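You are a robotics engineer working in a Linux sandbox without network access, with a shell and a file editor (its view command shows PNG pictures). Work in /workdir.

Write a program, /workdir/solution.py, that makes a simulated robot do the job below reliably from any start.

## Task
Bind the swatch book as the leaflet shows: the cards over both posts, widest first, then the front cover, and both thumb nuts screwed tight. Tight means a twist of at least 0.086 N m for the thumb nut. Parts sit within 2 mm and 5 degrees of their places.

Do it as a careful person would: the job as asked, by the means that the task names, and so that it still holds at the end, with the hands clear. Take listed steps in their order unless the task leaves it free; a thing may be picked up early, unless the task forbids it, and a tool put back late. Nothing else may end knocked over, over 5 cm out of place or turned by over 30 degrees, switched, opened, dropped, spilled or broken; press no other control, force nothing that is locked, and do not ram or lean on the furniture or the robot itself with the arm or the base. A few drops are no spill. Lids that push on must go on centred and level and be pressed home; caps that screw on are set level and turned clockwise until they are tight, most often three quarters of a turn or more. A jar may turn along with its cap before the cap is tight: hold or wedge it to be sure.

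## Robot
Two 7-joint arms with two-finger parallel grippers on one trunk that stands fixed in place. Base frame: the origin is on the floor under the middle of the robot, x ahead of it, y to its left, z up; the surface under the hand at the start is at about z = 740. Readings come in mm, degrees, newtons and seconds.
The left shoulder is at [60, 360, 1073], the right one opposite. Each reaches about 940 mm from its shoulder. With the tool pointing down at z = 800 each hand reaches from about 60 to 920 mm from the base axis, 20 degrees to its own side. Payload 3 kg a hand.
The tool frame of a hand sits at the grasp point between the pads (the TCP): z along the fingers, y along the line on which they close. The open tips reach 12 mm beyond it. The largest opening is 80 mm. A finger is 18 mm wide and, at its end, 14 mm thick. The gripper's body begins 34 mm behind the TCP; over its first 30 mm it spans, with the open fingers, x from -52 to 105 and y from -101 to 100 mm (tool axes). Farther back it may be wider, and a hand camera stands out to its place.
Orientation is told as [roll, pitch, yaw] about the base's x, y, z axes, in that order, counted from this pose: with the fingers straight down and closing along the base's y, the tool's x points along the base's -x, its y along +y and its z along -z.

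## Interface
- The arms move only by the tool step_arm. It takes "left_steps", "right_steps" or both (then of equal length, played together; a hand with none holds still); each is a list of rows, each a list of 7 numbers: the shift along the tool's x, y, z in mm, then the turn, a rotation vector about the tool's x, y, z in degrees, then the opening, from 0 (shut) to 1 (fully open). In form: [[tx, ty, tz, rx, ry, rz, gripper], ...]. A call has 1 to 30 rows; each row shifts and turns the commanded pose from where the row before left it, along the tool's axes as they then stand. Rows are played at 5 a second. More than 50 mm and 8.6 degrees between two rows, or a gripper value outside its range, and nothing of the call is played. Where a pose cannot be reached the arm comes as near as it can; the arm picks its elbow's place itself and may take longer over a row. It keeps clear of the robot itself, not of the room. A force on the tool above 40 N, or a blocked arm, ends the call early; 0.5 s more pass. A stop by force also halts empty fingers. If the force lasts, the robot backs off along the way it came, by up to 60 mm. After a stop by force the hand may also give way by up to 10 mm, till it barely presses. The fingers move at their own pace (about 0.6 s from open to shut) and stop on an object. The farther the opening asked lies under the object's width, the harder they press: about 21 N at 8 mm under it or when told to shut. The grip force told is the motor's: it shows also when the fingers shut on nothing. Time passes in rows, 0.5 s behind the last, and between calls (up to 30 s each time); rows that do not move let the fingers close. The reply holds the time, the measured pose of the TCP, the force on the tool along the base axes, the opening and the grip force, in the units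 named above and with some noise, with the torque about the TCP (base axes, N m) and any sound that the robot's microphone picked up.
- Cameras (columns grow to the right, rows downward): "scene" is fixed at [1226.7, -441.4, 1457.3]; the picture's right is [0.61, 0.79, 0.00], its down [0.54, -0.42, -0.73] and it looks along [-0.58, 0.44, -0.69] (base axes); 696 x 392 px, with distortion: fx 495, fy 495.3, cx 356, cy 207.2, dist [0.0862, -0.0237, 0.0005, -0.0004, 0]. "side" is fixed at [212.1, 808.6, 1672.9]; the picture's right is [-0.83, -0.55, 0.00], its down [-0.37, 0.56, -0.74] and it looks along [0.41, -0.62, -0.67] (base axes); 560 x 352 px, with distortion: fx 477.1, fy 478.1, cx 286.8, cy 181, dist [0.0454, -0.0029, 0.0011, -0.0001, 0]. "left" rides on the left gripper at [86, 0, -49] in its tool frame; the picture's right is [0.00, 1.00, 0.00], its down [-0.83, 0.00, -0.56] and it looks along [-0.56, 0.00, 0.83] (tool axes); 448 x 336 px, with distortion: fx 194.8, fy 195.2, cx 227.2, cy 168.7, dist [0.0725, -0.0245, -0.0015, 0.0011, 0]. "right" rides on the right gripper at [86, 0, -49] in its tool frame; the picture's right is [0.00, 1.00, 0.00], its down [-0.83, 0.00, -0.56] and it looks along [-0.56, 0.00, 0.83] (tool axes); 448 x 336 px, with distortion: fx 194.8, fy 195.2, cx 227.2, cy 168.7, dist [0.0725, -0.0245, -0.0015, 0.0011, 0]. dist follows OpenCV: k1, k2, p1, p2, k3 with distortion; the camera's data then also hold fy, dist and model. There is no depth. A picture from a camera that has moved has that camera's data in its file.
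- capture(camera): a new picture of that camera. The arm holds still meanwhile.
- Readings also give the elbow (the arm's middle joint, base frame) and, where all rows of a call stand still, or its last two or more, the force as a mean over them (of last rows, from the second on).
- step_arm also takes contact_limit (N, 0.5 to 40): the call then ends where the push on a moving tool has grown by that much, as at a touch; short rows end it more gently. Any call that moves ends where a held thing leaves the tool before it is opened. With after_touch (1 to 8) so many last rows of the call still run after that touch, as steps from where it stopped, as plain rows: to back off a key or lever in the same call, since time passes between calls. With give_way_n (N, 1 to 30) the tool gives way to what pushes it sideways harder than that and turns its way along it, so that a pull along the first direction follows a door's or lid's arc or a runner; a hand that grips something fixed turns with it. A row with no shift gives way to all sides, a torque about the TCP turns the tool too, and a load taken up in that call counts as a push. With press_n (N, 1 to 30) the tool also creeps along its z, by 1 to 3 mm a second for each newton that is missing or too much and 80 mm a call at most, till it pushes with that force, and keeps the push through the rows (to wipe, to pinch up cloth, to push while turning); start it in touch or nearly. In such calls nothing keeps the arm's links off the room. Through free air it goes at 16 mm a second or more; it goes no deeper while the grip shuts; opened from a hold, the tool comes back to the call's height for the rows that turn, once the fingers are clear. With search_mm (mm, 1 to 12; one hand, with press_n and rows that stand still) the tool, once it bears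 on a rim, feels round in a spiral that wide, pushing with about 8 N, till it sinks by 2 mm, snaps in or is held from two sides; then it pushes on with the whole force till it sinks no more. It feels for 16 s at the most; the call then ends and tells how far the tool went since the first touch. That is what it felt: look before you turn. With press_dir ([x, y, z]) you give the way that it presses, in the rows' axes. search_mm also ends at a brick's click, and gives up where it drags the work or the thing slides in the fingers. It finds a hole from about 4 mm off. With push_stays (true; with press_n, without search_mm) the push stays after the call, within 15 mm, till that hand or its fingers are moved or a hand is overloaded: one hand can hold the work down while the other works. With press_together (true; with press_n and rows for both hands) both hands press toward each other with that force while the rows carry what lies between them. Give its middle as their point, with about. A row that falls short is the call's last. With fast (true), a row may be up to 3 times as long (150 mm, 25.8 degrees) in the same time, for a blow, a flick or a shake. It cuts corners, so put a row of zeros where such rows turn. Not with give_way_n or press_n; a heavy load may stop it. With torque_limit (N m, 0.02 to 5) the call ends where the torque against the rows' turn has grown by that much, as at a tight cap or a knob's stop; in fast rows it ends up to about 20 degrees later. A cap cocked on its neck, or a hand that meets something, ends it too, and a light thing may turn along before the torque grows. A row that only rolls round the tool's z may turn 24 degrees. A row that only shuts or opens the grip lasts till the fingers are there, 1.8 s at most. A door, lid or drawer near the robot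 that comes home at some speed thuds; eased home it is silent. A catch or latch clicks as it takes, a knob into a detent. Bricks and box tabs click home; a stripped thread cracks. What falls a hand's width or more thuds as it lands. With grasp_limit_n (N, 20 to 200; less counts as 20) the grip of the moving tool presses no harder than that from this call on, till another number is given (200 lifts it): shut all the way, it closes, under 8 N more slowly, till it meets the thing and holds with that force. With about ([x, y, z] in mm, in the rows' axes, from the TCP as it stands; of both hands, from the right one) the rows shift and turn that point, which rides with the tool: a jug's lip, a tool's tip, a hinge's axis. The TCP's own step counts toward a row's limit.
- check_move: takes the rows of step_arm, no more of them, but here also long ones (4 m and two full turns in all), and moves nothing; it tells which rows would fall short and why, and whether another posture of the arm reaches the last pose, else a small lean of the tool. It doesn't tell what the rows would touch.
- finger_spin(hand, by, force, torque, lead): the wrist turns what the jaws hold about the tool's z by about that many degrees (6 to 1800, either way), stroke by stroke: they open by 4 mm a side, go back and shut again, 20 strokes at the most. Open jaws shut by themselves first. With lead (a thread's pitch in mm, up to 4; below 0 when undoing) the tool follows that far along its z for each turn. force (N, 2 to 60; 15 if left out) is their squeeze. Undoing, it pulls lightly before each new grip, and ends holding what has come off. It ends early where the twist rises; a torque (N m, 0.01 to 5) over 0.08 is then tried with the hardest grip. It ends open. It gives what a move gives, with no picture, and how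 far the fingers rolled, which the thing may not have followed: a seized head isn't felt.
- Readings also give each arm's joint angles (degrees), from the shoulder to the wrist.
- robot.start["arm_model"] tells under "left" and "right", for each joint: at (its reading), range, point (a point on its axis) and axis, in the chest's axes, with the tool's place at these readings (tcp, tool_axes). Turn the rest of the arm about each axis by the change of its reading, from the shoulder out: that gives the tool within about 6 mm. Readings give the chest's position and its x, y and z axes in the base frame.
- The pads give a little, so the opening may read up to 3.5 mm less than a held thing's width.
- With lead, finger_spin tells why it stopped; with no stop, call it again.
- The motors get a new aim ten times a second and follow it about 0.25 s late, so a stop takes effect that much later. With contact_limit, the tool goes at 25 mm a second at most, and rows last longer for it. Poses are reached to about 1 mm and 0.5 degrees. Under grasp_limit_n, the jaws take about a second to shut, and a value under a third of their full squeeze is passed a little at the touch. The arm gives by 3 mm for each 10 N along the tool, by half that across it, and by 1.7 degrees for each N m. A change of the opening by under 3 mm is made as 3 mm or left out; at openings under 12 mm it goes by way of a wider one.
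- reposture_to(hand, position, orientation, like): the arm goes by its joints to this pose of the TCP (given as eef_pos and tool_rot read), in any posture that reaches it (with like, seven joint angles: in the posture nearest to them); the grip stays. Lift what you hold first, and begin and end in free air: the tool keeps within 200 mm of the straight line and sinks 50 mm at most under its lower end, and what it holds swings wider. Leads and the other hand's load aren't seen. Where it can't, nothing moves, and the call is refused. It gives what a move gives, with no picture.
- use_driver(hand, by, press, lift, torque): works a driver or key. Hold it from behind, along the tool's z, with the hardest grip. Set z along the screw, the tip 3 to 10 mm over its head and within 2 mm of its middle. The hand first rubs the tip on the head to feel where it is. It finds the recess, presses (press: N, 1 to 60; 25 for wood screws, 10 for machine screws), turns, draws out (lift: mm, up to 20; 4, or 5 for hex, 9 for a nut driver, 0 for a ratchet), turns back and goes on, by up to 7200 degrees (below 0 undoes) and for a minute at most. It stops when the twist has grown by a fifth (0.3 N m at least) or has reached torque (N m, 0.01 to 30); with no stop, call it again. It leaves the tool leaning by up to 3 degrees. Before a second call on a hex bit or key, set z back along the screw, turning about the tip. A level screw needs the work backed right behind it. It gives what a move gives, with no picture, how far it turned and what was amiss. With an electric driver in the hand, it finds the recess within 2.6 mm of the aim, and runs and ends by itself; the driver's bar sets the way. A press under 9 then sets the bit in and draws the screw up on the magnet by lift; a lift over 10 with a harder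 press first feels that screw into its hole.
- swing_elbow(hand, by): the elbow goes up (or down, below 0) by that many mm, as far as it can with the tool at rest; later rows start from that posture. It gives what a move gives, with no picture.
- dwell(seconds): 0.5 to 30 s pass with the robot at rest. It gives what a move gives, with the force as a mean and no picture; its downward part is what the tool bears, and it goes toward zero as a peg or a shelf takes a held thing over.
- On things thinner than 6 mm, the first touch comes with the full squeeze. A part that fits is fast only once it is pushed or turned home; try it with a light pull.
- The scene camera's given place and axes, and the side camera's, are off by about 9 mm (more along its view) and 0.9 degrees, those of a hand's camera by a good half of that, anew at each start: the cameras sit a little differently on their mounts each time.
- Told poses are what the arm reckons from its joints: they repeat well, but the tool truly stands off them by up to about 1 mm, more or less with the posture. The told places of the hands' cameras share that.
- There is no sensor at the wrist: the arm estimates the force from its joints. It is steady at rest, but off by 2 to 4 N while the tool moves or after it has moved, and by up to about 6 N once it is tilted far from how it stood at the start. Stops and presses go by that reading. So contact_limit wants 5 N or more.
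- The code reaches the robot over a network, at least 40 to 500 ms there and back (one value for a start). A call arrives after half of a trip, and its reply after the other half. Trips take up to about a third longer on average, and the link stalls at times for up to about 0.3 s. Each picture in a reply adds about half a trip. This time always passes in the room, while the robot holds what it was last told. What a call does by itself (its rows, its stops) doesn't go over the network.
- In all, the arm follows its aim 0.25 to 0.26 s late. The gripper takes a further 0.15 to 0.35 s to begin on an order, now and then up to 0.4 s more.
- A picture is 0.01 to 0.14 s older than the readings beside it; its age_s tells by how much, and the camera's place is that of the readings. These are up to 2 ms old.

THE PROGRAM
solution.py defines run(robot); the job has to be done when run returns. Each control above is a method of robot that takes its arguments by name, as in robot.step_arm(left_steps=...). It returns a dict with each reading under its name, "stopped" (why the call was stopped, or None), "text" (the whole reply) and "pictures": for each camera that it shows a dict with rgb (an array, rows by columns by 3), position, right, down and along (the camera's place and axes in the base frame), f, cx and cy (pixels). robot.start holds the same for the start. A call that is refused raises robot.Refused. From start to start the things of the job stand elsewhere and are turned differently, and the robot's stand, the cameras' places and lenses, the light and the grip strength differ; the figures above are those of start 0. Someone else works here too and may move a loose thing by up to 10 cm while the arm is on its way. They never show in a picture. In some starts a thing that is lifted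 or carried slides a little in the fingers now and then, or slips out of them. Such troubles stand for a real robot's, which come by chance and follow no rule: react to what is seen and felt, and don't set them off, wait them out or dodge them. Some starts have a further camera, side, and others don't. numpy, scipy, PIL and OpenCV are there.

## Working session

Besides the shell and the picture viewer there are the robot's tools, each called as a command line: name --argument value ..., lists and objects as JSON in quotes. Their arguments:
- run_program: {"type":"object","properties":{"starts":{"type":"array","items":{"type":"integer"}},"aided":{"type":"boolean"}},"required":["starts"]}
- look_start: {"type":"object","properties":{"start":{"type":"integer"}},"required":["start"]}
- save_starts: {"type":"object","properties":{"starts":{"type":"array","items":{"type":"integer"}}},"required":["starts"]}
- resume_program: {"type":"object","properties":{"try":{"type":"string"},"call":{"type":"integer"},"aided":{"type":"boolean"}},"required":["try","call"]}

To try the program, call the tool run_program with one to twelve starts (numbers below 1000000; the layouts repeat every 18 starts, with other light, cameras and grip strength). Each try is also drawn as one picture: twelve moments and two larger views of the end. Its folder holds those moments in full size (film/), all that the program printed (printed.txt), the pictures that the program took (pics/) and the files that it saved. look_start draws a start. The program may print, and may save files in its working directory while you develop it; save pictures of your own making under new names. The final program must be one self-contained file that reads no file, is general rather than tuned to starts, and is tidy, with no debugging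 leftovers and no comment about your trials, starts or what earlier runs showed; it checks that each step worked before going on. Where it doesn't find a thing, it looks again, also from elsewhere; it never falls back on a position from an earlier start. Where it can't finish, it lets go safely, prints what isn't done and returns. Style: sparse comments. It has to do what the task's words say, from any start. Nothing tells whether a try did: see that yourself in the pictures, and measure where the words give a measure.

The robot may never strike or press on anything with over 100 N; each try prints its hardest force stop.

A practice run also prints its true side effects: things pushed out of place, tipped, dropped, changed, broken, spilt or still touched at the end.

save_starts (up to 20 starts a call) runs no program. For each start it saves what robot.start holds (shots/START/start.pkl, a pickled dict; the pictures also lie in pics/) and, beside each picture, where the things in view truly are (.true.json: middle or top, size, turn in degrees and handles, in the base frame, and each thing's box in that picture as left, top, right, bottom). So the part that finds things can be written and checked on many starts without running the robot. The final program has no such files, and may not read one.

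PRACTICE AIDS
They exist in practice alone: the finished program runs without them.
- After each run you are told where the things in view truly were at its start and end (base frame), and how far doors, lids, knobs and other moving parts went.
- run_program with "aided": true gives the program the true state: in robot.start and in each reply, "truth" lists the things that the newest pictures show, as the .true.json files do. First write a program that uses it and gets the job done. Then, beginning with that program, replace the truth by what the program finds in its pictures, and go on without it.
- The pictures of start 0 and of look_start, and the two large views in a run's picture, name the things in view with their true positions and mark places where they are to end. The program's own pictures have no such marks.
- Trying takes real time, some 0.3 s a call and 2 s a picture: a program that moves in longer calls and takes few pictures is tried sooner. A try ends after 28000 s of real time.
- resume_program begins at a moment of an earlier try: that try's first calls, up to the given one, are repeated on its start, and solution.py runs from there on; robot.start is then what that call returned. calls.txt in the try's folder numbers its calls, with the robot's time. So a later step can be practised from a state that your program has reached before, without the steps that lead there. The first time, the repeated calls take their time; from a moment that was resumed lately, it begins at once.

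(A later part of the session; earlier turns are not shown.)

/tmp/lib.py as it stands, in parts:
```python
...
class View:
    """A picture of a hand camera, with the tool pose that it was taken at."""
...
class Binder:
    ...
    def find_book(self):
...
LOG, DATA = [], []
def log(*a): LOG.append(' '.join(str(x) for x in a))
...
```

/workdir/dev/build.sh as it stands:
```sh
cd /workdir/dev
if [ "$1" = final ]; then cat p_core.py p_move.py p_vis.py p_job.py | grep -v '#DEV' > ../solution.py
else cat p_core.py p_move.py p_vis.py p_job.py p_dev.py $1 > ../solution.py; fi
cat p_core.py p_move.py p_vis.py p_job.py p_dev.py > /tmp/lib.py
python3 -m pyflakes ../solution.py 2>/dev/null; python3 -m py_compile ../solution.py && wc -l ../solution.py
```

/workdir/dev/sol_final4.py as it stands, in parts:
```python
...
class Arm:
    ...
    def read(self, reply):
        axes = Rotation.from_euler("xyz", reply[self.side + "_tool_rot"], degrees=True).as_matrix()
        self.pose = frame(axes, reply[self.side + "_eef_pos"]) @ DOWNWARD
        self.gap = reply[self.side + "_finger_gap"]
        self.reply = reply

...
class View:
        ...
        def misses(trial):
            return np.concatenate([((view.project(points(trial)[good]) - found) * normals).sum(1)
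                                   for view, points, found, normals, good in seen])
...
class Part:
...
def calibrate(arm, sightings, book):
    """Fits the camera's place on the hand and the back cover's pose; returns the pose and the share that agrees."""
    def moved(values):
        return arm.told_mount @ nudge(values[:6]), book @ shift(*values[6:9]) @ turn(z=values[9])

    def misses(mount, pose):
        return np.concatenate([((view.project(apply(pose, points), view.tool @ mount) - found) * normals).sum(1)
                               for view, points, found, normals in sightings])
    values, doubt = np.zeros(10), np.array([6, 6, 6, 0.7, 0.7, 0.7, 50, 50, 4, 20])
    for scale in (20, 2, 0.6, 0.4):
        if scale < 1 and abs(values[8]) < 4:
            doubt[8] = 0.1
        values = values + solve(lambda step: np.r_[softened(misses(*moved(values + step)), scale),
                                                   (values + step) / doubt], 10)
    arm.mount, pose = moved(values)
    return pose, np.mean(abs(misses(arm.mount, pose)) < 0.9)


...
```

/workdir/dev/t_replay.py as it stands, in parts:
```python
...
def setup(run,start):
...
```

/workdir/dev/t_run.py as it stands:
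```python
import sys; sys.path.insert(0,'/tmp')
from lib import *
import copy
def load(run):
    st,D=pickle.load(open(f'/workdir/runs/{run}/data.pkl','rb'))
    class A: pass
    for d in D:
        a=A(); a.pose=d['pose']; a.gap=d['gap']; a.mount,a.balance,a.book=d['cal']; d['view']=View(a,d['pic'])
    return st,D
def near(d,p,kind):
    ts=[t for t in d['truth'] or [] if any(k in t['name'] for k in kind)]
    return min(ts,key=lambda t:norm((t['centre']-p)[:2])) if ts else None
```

View /tmp/m.png

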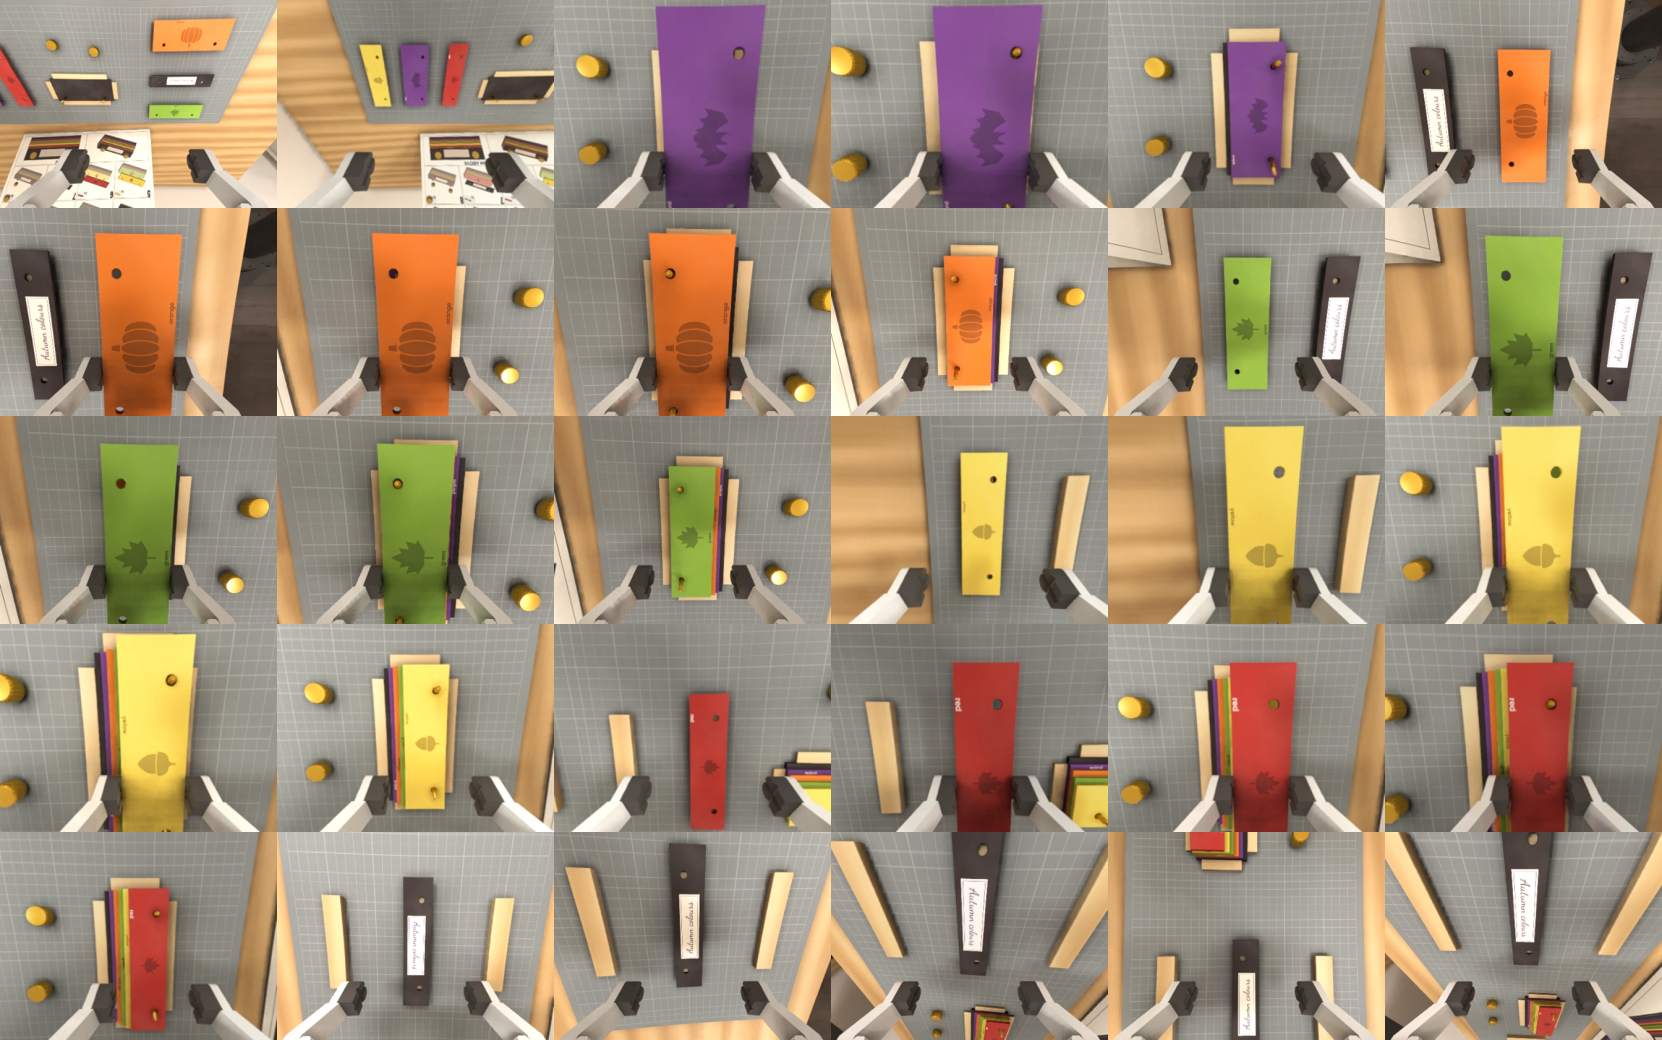

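```bash
cd /workdir && grep calibrated runs/042_start203/log.txt; cat > dev/t_z.py <<'E'
import os; os.environ['OMP_NUM_THREADS']='1'
import sys; sys.path.insert(0,'/workdir/dev')
from t_replay import *
import lib
from multiprocessing import Pool
lib.Binder.take_stock=lambda self,v: None
_solve=lib.solve
def one(run):
    Z=[]
    def solve(r,n):
        x=_solve(r,n)
        if n==10: Z.append(x)
        return x
    lib.solve=solve; LOG.clear()
    try: b,view=setup(run,140)
    except Exception as e: return []
    out=[]
    for k in range(len(Z)//4):
        c=np.cumsum(Z[4*k:4*k+4],0); out.append((run,k,c[:,8].round(1),c[-1,:3].round(1),c[-1,3:6].round(1)))
    return out
if __name__=='__main__':
    runs=[os.path.basename(r) for k in ('026','029','032','034','041') for r in sorted(glob.glob(f'/workdir/runs/{k}_*'))]
    R=sum(Pool(2).map(one,runs),[]); z=np.array([r[2] for r in R])
    print(len(R),'mean',z.mean(0),'std',z.std(0))
    for r in sorted(R,key=lambda r:-abs(r[2][1]))[:10]: print(*r)
    print([r for r in R if '203' in r[0]])
    print('mount std',np.array([r[3] for r in R]).std(0),np.array([r[3] for r in R]).mean(0),np.array([r[4] for r in R]).std(0))
E
time python3 dev/t_z.py
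```

```text
calibrated right 4 1.0 [740.6 44.2 750.0 h89.7 r0.0 p-0.0] [-7.61  0.45 11.08]
calibrated left 4 0.92 [739.7 44.8 750.0 h90.1 r0.0 p-0.0] [ 0.39 -4.04 -0.41]
120 mean [-0.05 -0.17 -0.02  0.  ] std [3.9  2.7  0.17 0.  ]
034_start123456 1 [38.1 27.6 -1.9 -0. ] [ -0.    7.5 -15.1] [-0.   0.3  0.4]
041_start203 1 [-2.7 -2.7 -0.  -0. ] [ 0.9 -2.8  0. ] [-0.1  0.7 -0.3]
026_start111 1 [-2.5 -2.5 -0.  -0. ] [-5.   1.3  2.1] [ 0.4  0.4 -0.2]
029_start127 0 [-12.9  -2.2  -0.   -0. ] [ -0.8   3.2 -11.6] [-0.4 -0.2  0.2]
029_start133 0 [-2.1 -2.1 -0.  -0. ] [-3.2  1.4 -1.3] [-0.1 -0.6  0.5]
029_start136 1 [-2.1 -2.1 -0.  -0. ] [ 2.6 -4.6 -3.2] [-0.   0.3  0.1]
041_start203 0 [-1.9 -1.9 -0.  -0. ] [-7.3  0.1 11. ] [ 0.1 -0.6  0.2]
026_start117 0 [-1.9 -1.7 -0.  -0. ] [0.5 2.9 3.7] [-0.4  0.1  0.2]
029_start132 0 [-1.7 -1.7 -0.  -0. ] [ 3.7 -5.3  3. ] [-0.3  0.1  0.2]
034_start500004 0 [-1.7 -1.7 -0.  -0. ] [-1.6 -0.2 -8.1] [0.5 0.4 0.6]
[('041_start203', 0, array([-1.9, -1.9, -0. , -0. ]), array([-7.3,  0.1, 11. ]), array([ 0.1, -0.6,  0.2])), ('041_start203', 1, array([-2.7, -2.7, -0. , -0. ]), array([ 0.9, -2.8,  0. ]), array([-0.1,  0.7, -0.3]))]
mount std [3.39 3.03 6.42] [ 0.47 -0.17  0.  ] [0.31 0.33 0.32]
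real	0m33.814s
user	0m58.042s
sys	0m3.140s
```

```bash
cd /workdir && cat > dev/t_z2.py <<'E'
import os; os.environ['OMP_NUM_THREADS']='1'
import sys,glob; sys.path.insert(0,'/workdir/dev')
from t_run import *
import lib
from multiprocessing import Pool
lib.Binder.take_stock=lambda self,v: None
_solve=lib.solve
class R:
    class Refused(Exception): pass
def one(run):
    Z=[]
    def solve(r,n):
        x=_solve(r,n)
        if n==10: Z.append(x)
        return x
    lib.solve=solve; LOG.clear()
    try:
        st,D=pickle.load(open(run+'/data.pkl','rb')); r=R(); r.start=st; b=Binder(r); it=iter(D)
        def look(arm,*a):
            d=next(it); assert d['side']==arm.side; arm.pose,arm.gap=d['pose'],d['gap']; return View(arm,d['pic'])
        b.look_from=look; b.find_book()
    except Exception as e: return []
    sh=[float(l.split()[3]) for l in LOG if l.startswith('calib')]
    return [(os.path.basename(run),k,np.cumsum(Z[4*k:4*k+4],0)[:,8].round(1),np.sum(Z[4*k:4*k+4],0)[:3].round(1),sh[k]) for k in range(len(Z)//4)]
if __name__=='__main__':
    runs=[r for r in sorted(glob.glob('/workdir/runs/0[1-4]*')) if os.path.exists(r+'/log.txt')]
    R_=sum(Pool(2).map(one,runs),[]); z=np.array([r[2] for r in R_])
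    print(len(R_),'mean',z.mean(0),'std',z.std(0))
    for r in sorted(R_,key=lambda r:-abs(r[2][1]))[:8]: print(*r)
    print(sorted(r[4] for r in R_)[:8])
E
time python3 dev/t_z2.py
```

```text
124 mean [-1.15 -0.66  0.    0.  ] std [3.37 0.97 0.   0.  ]
042_start203 1 [-4. -4. -0. -0.] [ 0.4 -4.  -0.4] 0.92
024_start56 1 [-3.1 -3.1 -0.  -0. ] [-3.4  2.  -1.3] 1.0
025_start79 0 [-2.4 -2.5 -0.  -0. ] [-0.2 -2.4 -4.4] 1.0
020_start34 1 [-2.4 -2.4 -0.  -0. ] [ 0.9  0.6 -4. ] 1.0
038_start83 1 [-2.4 -2.4 -0.  -0. ] [-1.  -3.2 -2.5] 1.0
019_start38 0 [-2.3 -2.3 -0.  -0. ] [-3.6  0.8  6.3] 0.98
023_start48 1 [-2.4 -2.3 -0.  -0. ] [-1.   2.8 -6.8] 1.0
019_start38 1 [-2.2 -2.2 -0.  -0. ] [ 2.  -2.9  1.9] 1.0
[0.92, 0.94, 0.96, 0.96, 0.96, 0.96, 0.97, 0.97]
real	0m37.660s
user	0m55.553s
sys	0m5.103s
```

```bash
cd /workdir && python3 - <<'E'
def sub(p,a,b):
    s=open(p).read(); assert s.count(a)==1,(p,a,s.count(a)); open(p,'w').write(s.replace(a,b))
V='dev/p_vis.py'
sub(V,"if scale < 1 and abs(values[8]) < 4:","if scale < 1 and abs(values[8]) < 10:  # the table's given height is surer than the pictures")
sub(V,"np.mean(abs(misses(arm.mount, pose)) < 0.9)","np.mean(abs(misses(arm.mount, pose)) < 1.2)")
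E
sh dev/build.sh final && awk 'length>120' solution.py; diff dev/sol_final4.py solution.py; cp solution.py dev/sol_final5.py; python3 -c "
for s in [203,306,307,310,312,315,318,319,321,4003,60008,654322]: print(s,s%18,end='; ')"
```

```text
1418 ../solution.py
611c611
<         if scale < 1 and abs(values[8]) < 4:
---
>         if scale < 1 and abs(values[8]) < 10:  # the table's given height is surer than the pictures
616c616
<     return pose, np.mean(abs(misses(arm.mount, pose)) < 0.9)
---
>     return pose, np.mean(abs(misses(arm.mount, pose)) < 1.2)
203 5; 306 0; 307 1; 310 4; 312 6; 315 9; 318 12; 319 13; 321 15; 4003 7; 60008 14; 654322 4; 
```

run_program --starts '[203,306,307,310,312,315,318,319,321,4003,60008,654322]'

```text
start 203: the program ran to its end; ended at 888 s after 399 calls; force stops 0; side effects: none; picture: runs/043_start203/film.png
truly, at the start (base frame, mm): purple swatch card middle [710.0, -205.0, 755.0], turned 0.0 degrees; orange swatch card middle [615.0, 295.0, 755.0], turned -90.0 degrees; green swatch card middle [805.0, 295.0, 755.0], turned -90.0 degrees; yellow swatch card middle [710.0, -295.0, 755.0], turned 0.0 degrees; red swatch card middle [710.0, -115.0, 755.0], turned 0.0 degrees; front cover middle [710.0, 295.0, 755.0], turned -90.0 degrees; thumb nut middle [644.0, 94.0, 752.0], turned 60.0 degrees; thumb nut middle [633.0, 11.0, 752.0], turned -152.0 degrees; swatch project board middle [710.0, 45.0, 747.0], turned -90.0 degrees; back cover middle [740.0, 45.0, 761.0], turned -90.0 degrees
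truly, at the end (base frame, mm): purple swatch card middle [743.0, 43.0, 751.0], turned -90.0 degrees; orange swatch card middle [745.0, 43.0, 754.0], turned -90.0 degrees; green swatch card middle [748.0, 43.0, 757.0], turned -90.0 degrees; yellow swatch card middle [750.0, 43.0, 760.0], turned -90.0 degrees; red swatch card middle [753.0, 43.0, 763.0], turned -90.0 degrees; front cover middle [756.0, 44.0, 766.0], turned -90.0 degrees; thumb nut middle [760.0, 96.0, 774.0], turned 32.0 degrees; thumb nut middle [760.0, -8.0, 774.0], turned 174.0 degrees; swatch project board middle [710.0, 44.0, 747.0], turned -90.0 degrees; back cover middle [740.0, 44.0, 761.0], turned -90.0 degrees
The swatch book is bound.

start 306: the program ran to its end; ended at 948 s after 423 calls; force stops 0; side effects: none; picture: runs/043_start306/film.png
truly, at the start (base frame, mm): purple swatch card middle [760.0, -255.0, 755.0], turned 0.0 degrees; orange swatch card middle [665.0, 245.0, 755.0], turned -90.0 degrees; green swatch card middle [855.0, 245.0, 755.0], turned -90.0 degrees; yellow swatch card middle [760.0, -345.0, 755.0], turned 0.0 degrees; red swatch card middle [760.0, -165.0, 755.0], turned 0.0 degrees; front cover middle [760.0, 245.0, 755.0], turned -90.0 degrees; thumb nut middle [675.0, 42.0, 752.0], turned -90.0 degrees; thumb nut middle [675.0, -52.0, 752.0], turned -90.0 degrees; swatch project board middle [760.0, -5.0, 747.0], turned -90.0 degrees; back cover middle [790.0, -5.0, 761.0], turned -90.0 degrees
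truly, at the end (base frame, mm): purple swatch card middle [792.0, -6.0, 751.0], turned -90.0 degrees; orange swatch card middle [795.0, -6.0, 754.0], turned -90.0 degrees; green swatch card middle [797.0, -6.0, 757.0], turned -90.0 degrees; yellow swatch card middle [800.0, -6.0, 760.0], turned -90.0 degrees; red swatch card middle [802.0, -6.0, 763.0], turned -90.0 degrees; front cover middle [806.0, -6.0, 766.0], turned -90.0 degrees; thumb nut middle [810.0, 46.0, 774.0], turned -124.0 degrees; thumb nut middle [809.0, -58.0, 774.0], turned -127.0 degrees
Setback with the 53 mm card: stopped in row 6 (left hand): the held thing left the tool.
The swatch book is bound.

start 307: the program ran to its end; ended at 1114 s after 451 calls; force stops 0; side effects: none; picture: runs/043_start307/film.png
truly, at the start (base frame, mm): purple swatch card middle [760.0, -155.0, 755.0], turned 0.0 degrees; orange swatch card middle [665.0, 345.0, 755.0], turned -90.0 degrees; green swatch card middle [855.0, 345.0, 755.0], turned -90.0 degrees; yellow swatch card middle [760.0, -245.0, 755.0], turned 0.0 degrees; red swatch card middle [760.0, -65.0, 755.0], turned 0.0 degrees; front cover middle [760.0, 345.0, 755.0], turned -90.0 degrees; thumb nut middle [667.0, 128.0, 752.0], turned 95.0 degrees; thumb nut middle [664.0, 49.0, 752.0], turned 69.0 degrees; swatch project board middle [760.0, 95.0, 747.0], turned -90.0 degrees
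truly, at the end (base frame, mm): purple swatch card middle [793.0, 94.0, 751.0], turned -90.0 degrees; orange swatch card middle [796.0, 94.0, 754.0], turned -90.0 degrees; green swatch card middle [798.0, 95.0, 757.0], turned -91.0 degrees; yellow swatch card middle [800.0, 95.0, 760.0], turned -90.0 degrees; red swatch card middle [803.0, 95.0, 763.0], turned -90.0 degrees; front cover middle [806.0, 95.0, 766.0], turned -90.0 degrees; thumb nut middle [810.0, 147.0, 774.0], turned 68.0 degrees; thumb nut middle [810.0, 43.0, 774.0], turned 38.0 degrees; swatch project board middle [760.0, 95.0, 747.0], turned -90.0 degrees; back cover middle [790.0, 95.0, 761.0], turned -90.0 degrees
Setback with the 43 mm card: stopped in row 5 (left hand): the held thing left the tool.
The swatch book is bound.

start 310: the program ran to its end; ended at 982 s after 412 calls; force stops 0; side effects: none; picture: runs/043_start310/film.png
truly, at the start (base frame, mm): purple swatch card middle [710.0, -255.0, 755.0], turned 0.0 degrees; orange swatch card middle [615.0, 245.0, 755.0], turned -90.0 degrees; green swatch card middle [805.0, 245.0, 755.0], turned -90.0 degrees; yellow swatch card middle [710.0, -345.0, 755.0], turned 0.0 degrees; red swatch card middle [710.0, -165.0, 755.0], turned 0.0 degrees; front cover middle [710.0, 245.0, 755.0], turned -90.0 degrees; thumb nut middle [625.0, 42.0, 752.0], turned -90.0 degrees; thumb nut middle [638.0, -42.0, 752.0], turned 125.0 degrees; swatch project board middle [710.0, -5.0, 747.0], turned -90.0 degrees; back cover middle [740.0, -5.0, 761.0], turned -90.0 degrees
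truly, at the end (base frame, mm): purple swatch card middle [743.0, -6.0, 751.0], turned -90.0 degrees; orange swatch card middle [745.0, -6.0, 754.0], turned -90.0 degrees; green swatch card middle [748.0, -6.0, 757.0], turned -90.0 degrees; yellow swatch card middle [750.0, -6.0, 760.0], turned -90.0 degrees; red swatch card middle [753.0, -6.0, 763.0], turned -90.0 degrees; front cover middle [755.0, -6.0, 766.0], turned -90.0 degrees; thumb nut middle [760.0, 46.0, 774.0], turned -125.0 degrees; thumb nut middle [760.0, -58.0, 774.0], turned 87.0 degrees
The swatch book is bound.

start 312: the program ran to its end; ended at 952 s after 427 calls; force stops 0; side effects: none; picture: runs/043_start312/film.png
truly, at the start (base frame, mm): purple swatch card middle [710.0, -255.0, 755.0], turned 0.0 degrees; orange swatch card middle [615.0, 245.0, 755.0], turned -90.0 degrees; green swatch card middle [805.0, 245.0, 755.0], turned -90.0 degrees; yellow swatch card middle [710.0, -345.0, 755.0], turned 0.0 degrees; red swatch card middle [710.0, -165.0, 755.0], turned 0.0 degrees; front cover middle [710.0, 245.0, 755.0], turned -90.0 degrees; thumb nut middle [613.0, 26.0, 752.0], turned 146.0 degrees; thumb nut middle [616.0, -71.0, 752.0], turned -117.0 degrees; swatch project board middle [710.0, -5.0, 747.0], turned -90.0 degrees; back cover middle [740.0, -5.0, 761.0], turned -90.0 degrees
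truly, at the end (base frame, mm): purple swatch card middle [743.0, -6.0, 751.0], turned -90.0 degrees; orange swatch card middle [746.0, -6.0, 754.0], turned -91.0 degrees; green swatch card middle [748.0, -6.0, 757.0], turned -90.0 degrees; yellow swatch card middle [750.0, -6.0, 760.0], turned -90.0 degrees; red swatch card middle [753.0, -6.0, 763.0], turned -90.0 degrees; front cover middle [756.0, -6.0, 766.0], turned -90.0 degrees; thumb nut middle [760.0, 47.0, 774.0], turned 116.0 degrees; thumb nut middle [760.0, -57.0, 774.0], turned -148.0 degrees
Setback with the 48 mm card: the card slipped.
The swatch book is bound.

start 315: the program ran to its end; ended at 884 s after 399 calls; force stops 0; side effects: none; picture: runs/043_start315/film.png
truly, at the start (base frame, mm): purple swatch card middle [760.0, -305.0, 755.0], turned 0.0 degrees; orange swatch card middle [665.0, 195.0, 755.0], turned -90.0 degrees; green swatch card middle [855.0, 195.0, 755.0], turned -90.0 degrees; yellow swatch card middle [760.0, -395.0, 755.0], turned 0.0 degrees; red swatch card middle [760.0, -215.0, 755.0], turned 0.0 degrees; front cover middle [760.0, 195.0, 755.0], turned -90.0 degrees; thumb nut middle [675.0, -8.0, 752.0], turned -90.0 degrees; thumb nut middle [678.0, -71.0, 752.0], turned 41.0 degrees; swatch project board middle [760.0, -55.0, 747.0], turned -90.0 degrees; back cover middle [790.0, -55.0, 761.0], turned -90.0 degrees
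truly, at the end (base frame, mm): purple swatch card middle [793.0, -56.0, 751.0], turned -90.0 degrees; orange swatch card middle [796.0, -55.0, 754.0], turned -90.0 degrees; green swatch card middle [798.0, -56.0, 757.0], turned -90.0 degrees; yellow swatch card middle [801.0, -55.0, 760.0], turned -90.0 degrees; red swatch card middle [803.0, -55.0, 763.0], turned -90.0 degrees; front cover middle [806.0, -55.0, 766.0], turned -90.0 degrees; thumb nut middle [810.0, -3.0, 774.0], turned -113.0 degrees; thumb nut middle [810.0, -107.0, 774.0], turned 13.0 degrees; swatch project board middle [760.0, -55.0, 747.0], turned -90.0 degrees; back cover middle [790.0, -55.0, 761.0], turned -90.0 degrees
The swatch book is bound.

start 318: the program ran to its end; ended at 1007 s after 407 calls; force stops 0; side effects: none; picture: runs/043_start318/film.png
truly, at the start (base frame, mm): purple swatch card middle [710.0, -255.0, 755.0], turned 0.0 degrees; orange swatch card middle [615.0, 245.0, 755.0], turned -90.0 degrees; green swatch card middle [805.0, 245.0, 755.0], turned -90.0 degrees; yellow swatch card middle [710.0, -345.0, 755.0], turned 0.0 degrees; red swatch card middle [710.0, -165.0, 755.0], turned 0.0 degrees; front cover middle [710.0, 245.0, 755.0], turned -90.0 degrees; thumb nut middle [625.0, 42.0, 752.0], turned -90.0 degrees; thumb nut middle [625.0, -52.0, 752.0], turned -90.0 degrees; swatch project board middle [710.0, -5.0, 747.0], turned -90.0 degrees; back cover middle [740.0, -5.0, 761.0], turned -90.0 degrees
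truly, at the end (base frame, mm): purple swatch card middle [743.0, -6.0, 751.0], turned -90.0 degrees; orange swatch card middle [746.0, -5.0, 754.0], turned -90.0 degrees; green swatch card middle [748.0, -5.0, 757.0], turned -90.0 degrees; yellow swatch card middle [750.0, -5.0, 760.0], turned -90.0 degrees; red swatch card middle [752.0, -5.0, 763.0], turned -90.0 degrees; front cover middle [756.0, -5.0, 766.0], turned -90.0 degrees; thumb nut middle [760.0, 46.0, 774.0], turned -121.0 degrees; thumb nut middle [760.0, -58.0, 774.0], turned -124.0 degrees
The swatch book is bound.

start 319: the program ran to its end; ended at 930 s after 394 calls; force stops 0; side effects: none; picture: runs/043_start319/film.png
truly, at the start (base frame, mm): purple swatch card middle [710.0, -255.0, 755.0], turned 0.0 degrees; orange swatch card middle [615.0, 245.0, 755.0], turned -90.0 degrees; green swatch card middle [805.0, 245.0, 755.0], turned -90.0 degrees; yellow swatch card middle [710.0, -345.0, 755.0], turned 0.0 degrees; red swatch card middle [710.0, -165.0, 755.0], turned 0.0 degrees; front cover middle [710.0, 245.0, 755.0], turned -90.0 degrees; thumb nut middle [625.0, 42.0, 752.0], turned -90.0 degrees; thumb nut middle [632.0, -29.0, 752.0], turned 131.0 degrees; swatch project board middle [710.0, -5.0, 747.0], turned -90.0 degrees; back cover middle [740.0, -5.0, 761.0], turned -90.0 degrees
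truly, at the end (base frame, mm): purple swatch card middle [742.0, -5.0, 751.0], turned -90.0 degrees; orange swatch card middle [745.0, -5.0, 754.0], turned -90.0 degrees; green swatch card middle [748.0, -5.0, 757.0], turned -90.0 degrees; yellow swatch card middle [750.0, -5.0, 760.0], turned -90.0 degrees; red swatch card middle [753.0, -5.0, 763.0], turned -91.0 degrees; front cover middle [756.0, -5.0, 766.0], turned -91.0 degrees; thumb nut middle [760.0, 47.0, 774.0], turned -117.0 degrees; thumb nut middle [760.0, -57.0, 774.0], turned 100.0 degrees
The swatch book is bound.

start 321: the program ran to its end; ended at 907 s after 407 calls; force stops 0; side effects: none; picture: runs/043_start321/film.png
truly, at the start (base frame, mm): purple swatch card middle [760.0, -255.0, 755.0], turned 0.0 degrees; orange swatch card middle [665.0, 245.0, 755.0], turned -90.0 degrees; green swatch card middle [855.0, 245.0, 755.0], turned -90.0 degrees; yellow swatch card middle [760.0, -345.0, 755.0], turned 0.0 degrees; red swatch card middle [760.0, -165.0, 755.0], turned 0.0 degrees; front cover middle [760.0, 245.0, 755.0], turned -90.0 degrees; thumb nut middle [675.0, 42.0, 752.0], turned -90.0 degrees; thumb nut middle [675.0, -52.0, 752.0], turned -90.0 degrees; swatch project board middle [760.0, -5.0, 747.0], turned -90.0 degrees; back cover middle [790.0, -5.0, 761.0], turned -90.0 degrees
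truly, at the end (base frame, mm): purple swatch card middle [793.0, -4.0, 751.0], turned -90.0 degrees; orange swatch card middle [795.0, -4.0, 754.0], turned -90.0 degrees; green swatch card middle [798.0, -4.0, 757.0], turned -90.0 degrees; yellow swatch card middle [801.0, -4.0, 760.0], turned -90.0 degrees; red swatch card middle [803.0, -4.0, 763.0], turned -90.0 degrees; front cover middle [806.0, -4.0, 766.0], turned -90.0 degrees; thumb nut middle [810.0, 47.0, 774.0], turned -125.0 degrees; thumb nut middle [809.0, -57.0, 774.0], turned -127.0 degrees
The swatch book is bound.

start 4003: the program ran to its end; ended at 939 s after 405 calls; force stops 0; side effects: none; picture: runs/043_start4003/film.png
truly, at the start (base frame, mm): purple swatch card middle [710.0, -155.0, 755.0], turned 0.0 degrees; orange swatch card middle [615.0, 345.0, 755.0], turned -90.0 degrees; green swatch card middle [805.0, 345.0, 755.0], turned -90.0 degrees; yellow swatch card middle [710.0, -245.0, 755.0], turned 0.0 degrees; red swatch card middle [710.0, -65.0, 755.0], turned 0.0 degrees; front cover middle [710.0, 345.0, 755.0], turned -90.0 degrees; thumb nut middle [625.0, 142.0, 752.0], turned -90.0 degrees; thumb nut middle [608.0, 56.0, 752.0], turned -13.0 degrees; swatch project board middle [710.0, 95.0, 747.0], turned -90.0 degrees; back cover middle [740.0, 95.0, 761.0], turned -90.0 degrees
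truly, at the end (base frame, mm): purple swatch card middle [742.0, 94.0, 751.0], turned -90.0 degrees; orange swatch card middle [745.0, 94.0, 754.0], turned -90.0 degrees; green swatch card middle [747.0, 94.0, 757.0], turned -90.0 degrees; yellow swatch card middle [750.0, 94.0, 760.0], turned -90.0 degrees; red swatch card middle [752.0, 95.0, 763.0], turned -90.0 degrees; front cover middle [756.0, 95.0, 766.0], turned -90.0 degrees; thumb nut middle [760.0, 147.0, 774.0], turned -120.0 degrees; thumb nut middle [760.0, 43.0, 774.0], turned -48.0 degrees; swatch project board middle [710.0, 95.0, 747.0], turned -90.0 degrees; back cover middle [740.0, 95.0, 761.0], turned -90.0 degrees
The swatch book is bound.

start 60008: the program ran to its end; ended at 912 s after 421 calls; force stops 0; side effects: none; picture: runs/043_start60008/film.png
truly, at the start (base frame, mm): purple swatch card middle [760.0, -155.0, 755.0], turned 0.0 degrees; orange swatch card middle [665.0, 345.0, 755.0], turned -90.0 degrees; green swatch card middle [855.0, 345.0, 755.0], turned -90.0 degrees; yellow swatch card middle [760.0, -245.0, 755.0], turned 0.0 degrees; red swatch card middle [760.0, -65.0, 755.0], turned 0.0 degrees; front cover middle [760.0, 345.0, 755.0], turned -90.0 degrees; thumb nut middle [671.0, 125.0, 752.0], turned -122.0 degrees; thumb nut middle [683.0, 62.0, 752.0], turned -16.0 degrees; swatch project board middle [760.0, 95.0, 747.0], turned -90.0 degrees; back cover middle [790.0, 95.0, 761.0], turned -90.0 degrees
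truly, at the end (base frame, mm): purple swatch card middle [792.0, 96.0, 751.0], turned -91.0 degrees; orange swatch card middle [795.0, 95.0, 754.0], turned -90.0 degrees; green swatch card middle [797.0, 95.0, 757.0], turned -90.0 degrees; yellow swatch card middle [800.0, 95.0, 760.0], turned -90.0 degrees; red swatch card middle [802.0, 95.0, 763.0], turned -90.0 degrees; front cover middle [805.0, 95.0, 766.0], turned -90.0 degrees; thumb nut middle [810.0, 147.0, 774.0], turned -148.0 degrees; thumb nut middle [810.0, 43.0, 774.0], turned -49.0 degrees; swatch project board middle [760.0, 95.0, 747.0], turned -90.0 degrees; back cover middle [790.0, 95.0, 761.0], turned -90.0 degrees
The swatch book is bound.

start 654322: the program ran to its end; ended at 928 s after 412 calls; force stops 0; side effects: none; picture: runs/043_start654322/film.png
truly, at the start (base frame, mm): purple swatch card middle [710.0, -255.0, 755.0], turned 0.0 degrees; orange swatch card middle [615.0, 245.0, 755.0], turned -90.0 degrees; green swatch card middle [805.0, 245.0, 755.0], turned -90.0 degrees; yellow swatch card middle [710.0, -345.0, 755.0], turned 0.0 degrees; red swatch card middle [710.0, -165.0, 755.0], turned 0.0 degrees; front cover middle [710.0, 245.0, 755.0], turned -90.0 degrees; thumb nut middle [625.0, 42.0, 752.0], turned -90.0 degrees; thumb nut middle [638.0, -42.0, 752.0], turned 125.0 degrees; swatch project board middle [710.0, -5.0, 747.0], turned -90.0 degrees; back cover middle [740.0, -5.0, 761.0], turned -90.0 degrees
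truly, at the end (base frame, mm): purple swatch card middle [743.0, -6.0, 751.0], turned -90.0 degrees; orange swatch card middle [745.0, -6.0, 754.0], turned -90.0 degrees; green swatch card middle [747.0, -6.0, 757.0], turned -90.0 degrees; yellow swatch card middle [750.0, -6.0, 760.0], turned -90.0 degrees; red swatch card middle [752.0, -6.0, 763.0], turned -90.0 degrees; front cover middle [755.0, -6.0, 766.0], turned -90.0 degrees; thumb nut middle [760.0, 46.0, 774.0], turned -114.0 degrees; thumb nut middle [760.0, -58.0, 774.0], turned 100.0 degrees
The swatch book is bound.
```

View /workdir/runs/043_start315/film.png

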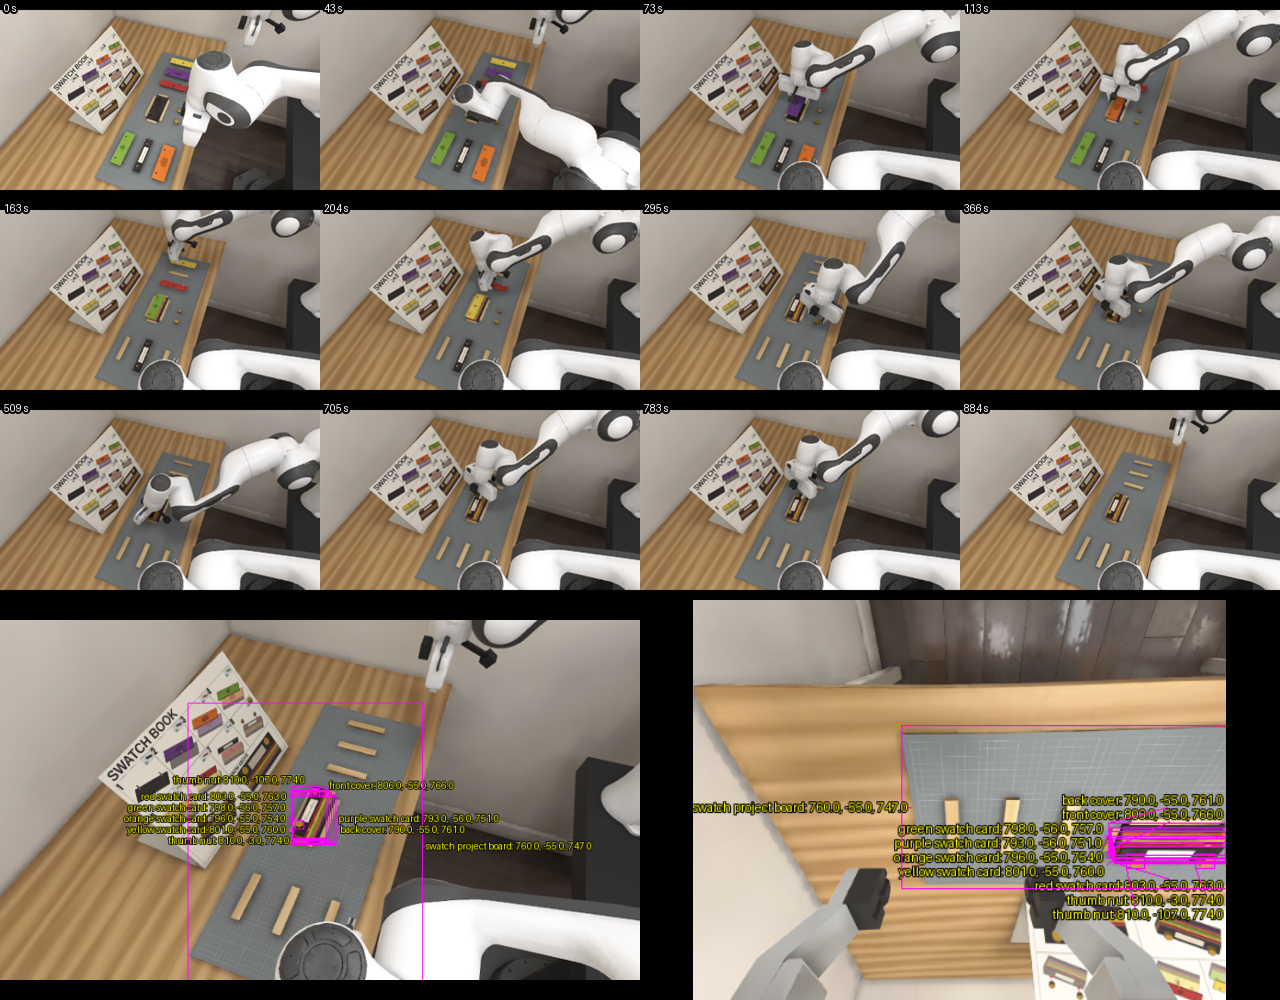

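```bash
cd /workdir; cmp solution.py dev/sol_final5.py; ls dev | tr '\n' ' '; tail -2 runs/043_start315/calls.txt
```

```text
base0.py build.sh crop.py mk_resume.py mklib.sh mont.py p_abort.py p_core.py p_dev.py p_fault.py p_fault2.py p_fault3.py p_fault4.py p_job.py p_move.py p_plan.py p_resume.py p_truthrun.py p_vis.py show.py sol_final1.py sol_final2.py sol_final3.py sol_final4.py sol_final5.py sol_v1.py sol_v2.py sol_v3.py t_203.py t_7778.py t_7778b.py t_7778c.py t_7778d.py t_93.py t_99.py t_board.py t_card.py t_card2.py t_follow.py t_ident.py t_nut.py t_nut2.py t_osc.py t_osc2.py t_push.py t_refind.py t_replay.py t_run.py t_spot.py t_tip.py t_vis.py t_x.py t_yaw.py t_z.py t_z2.py vis0.py x_elbow.py x_torque.py zoom.py 398 880.0 s capture
399 883.8 s step_arm
```

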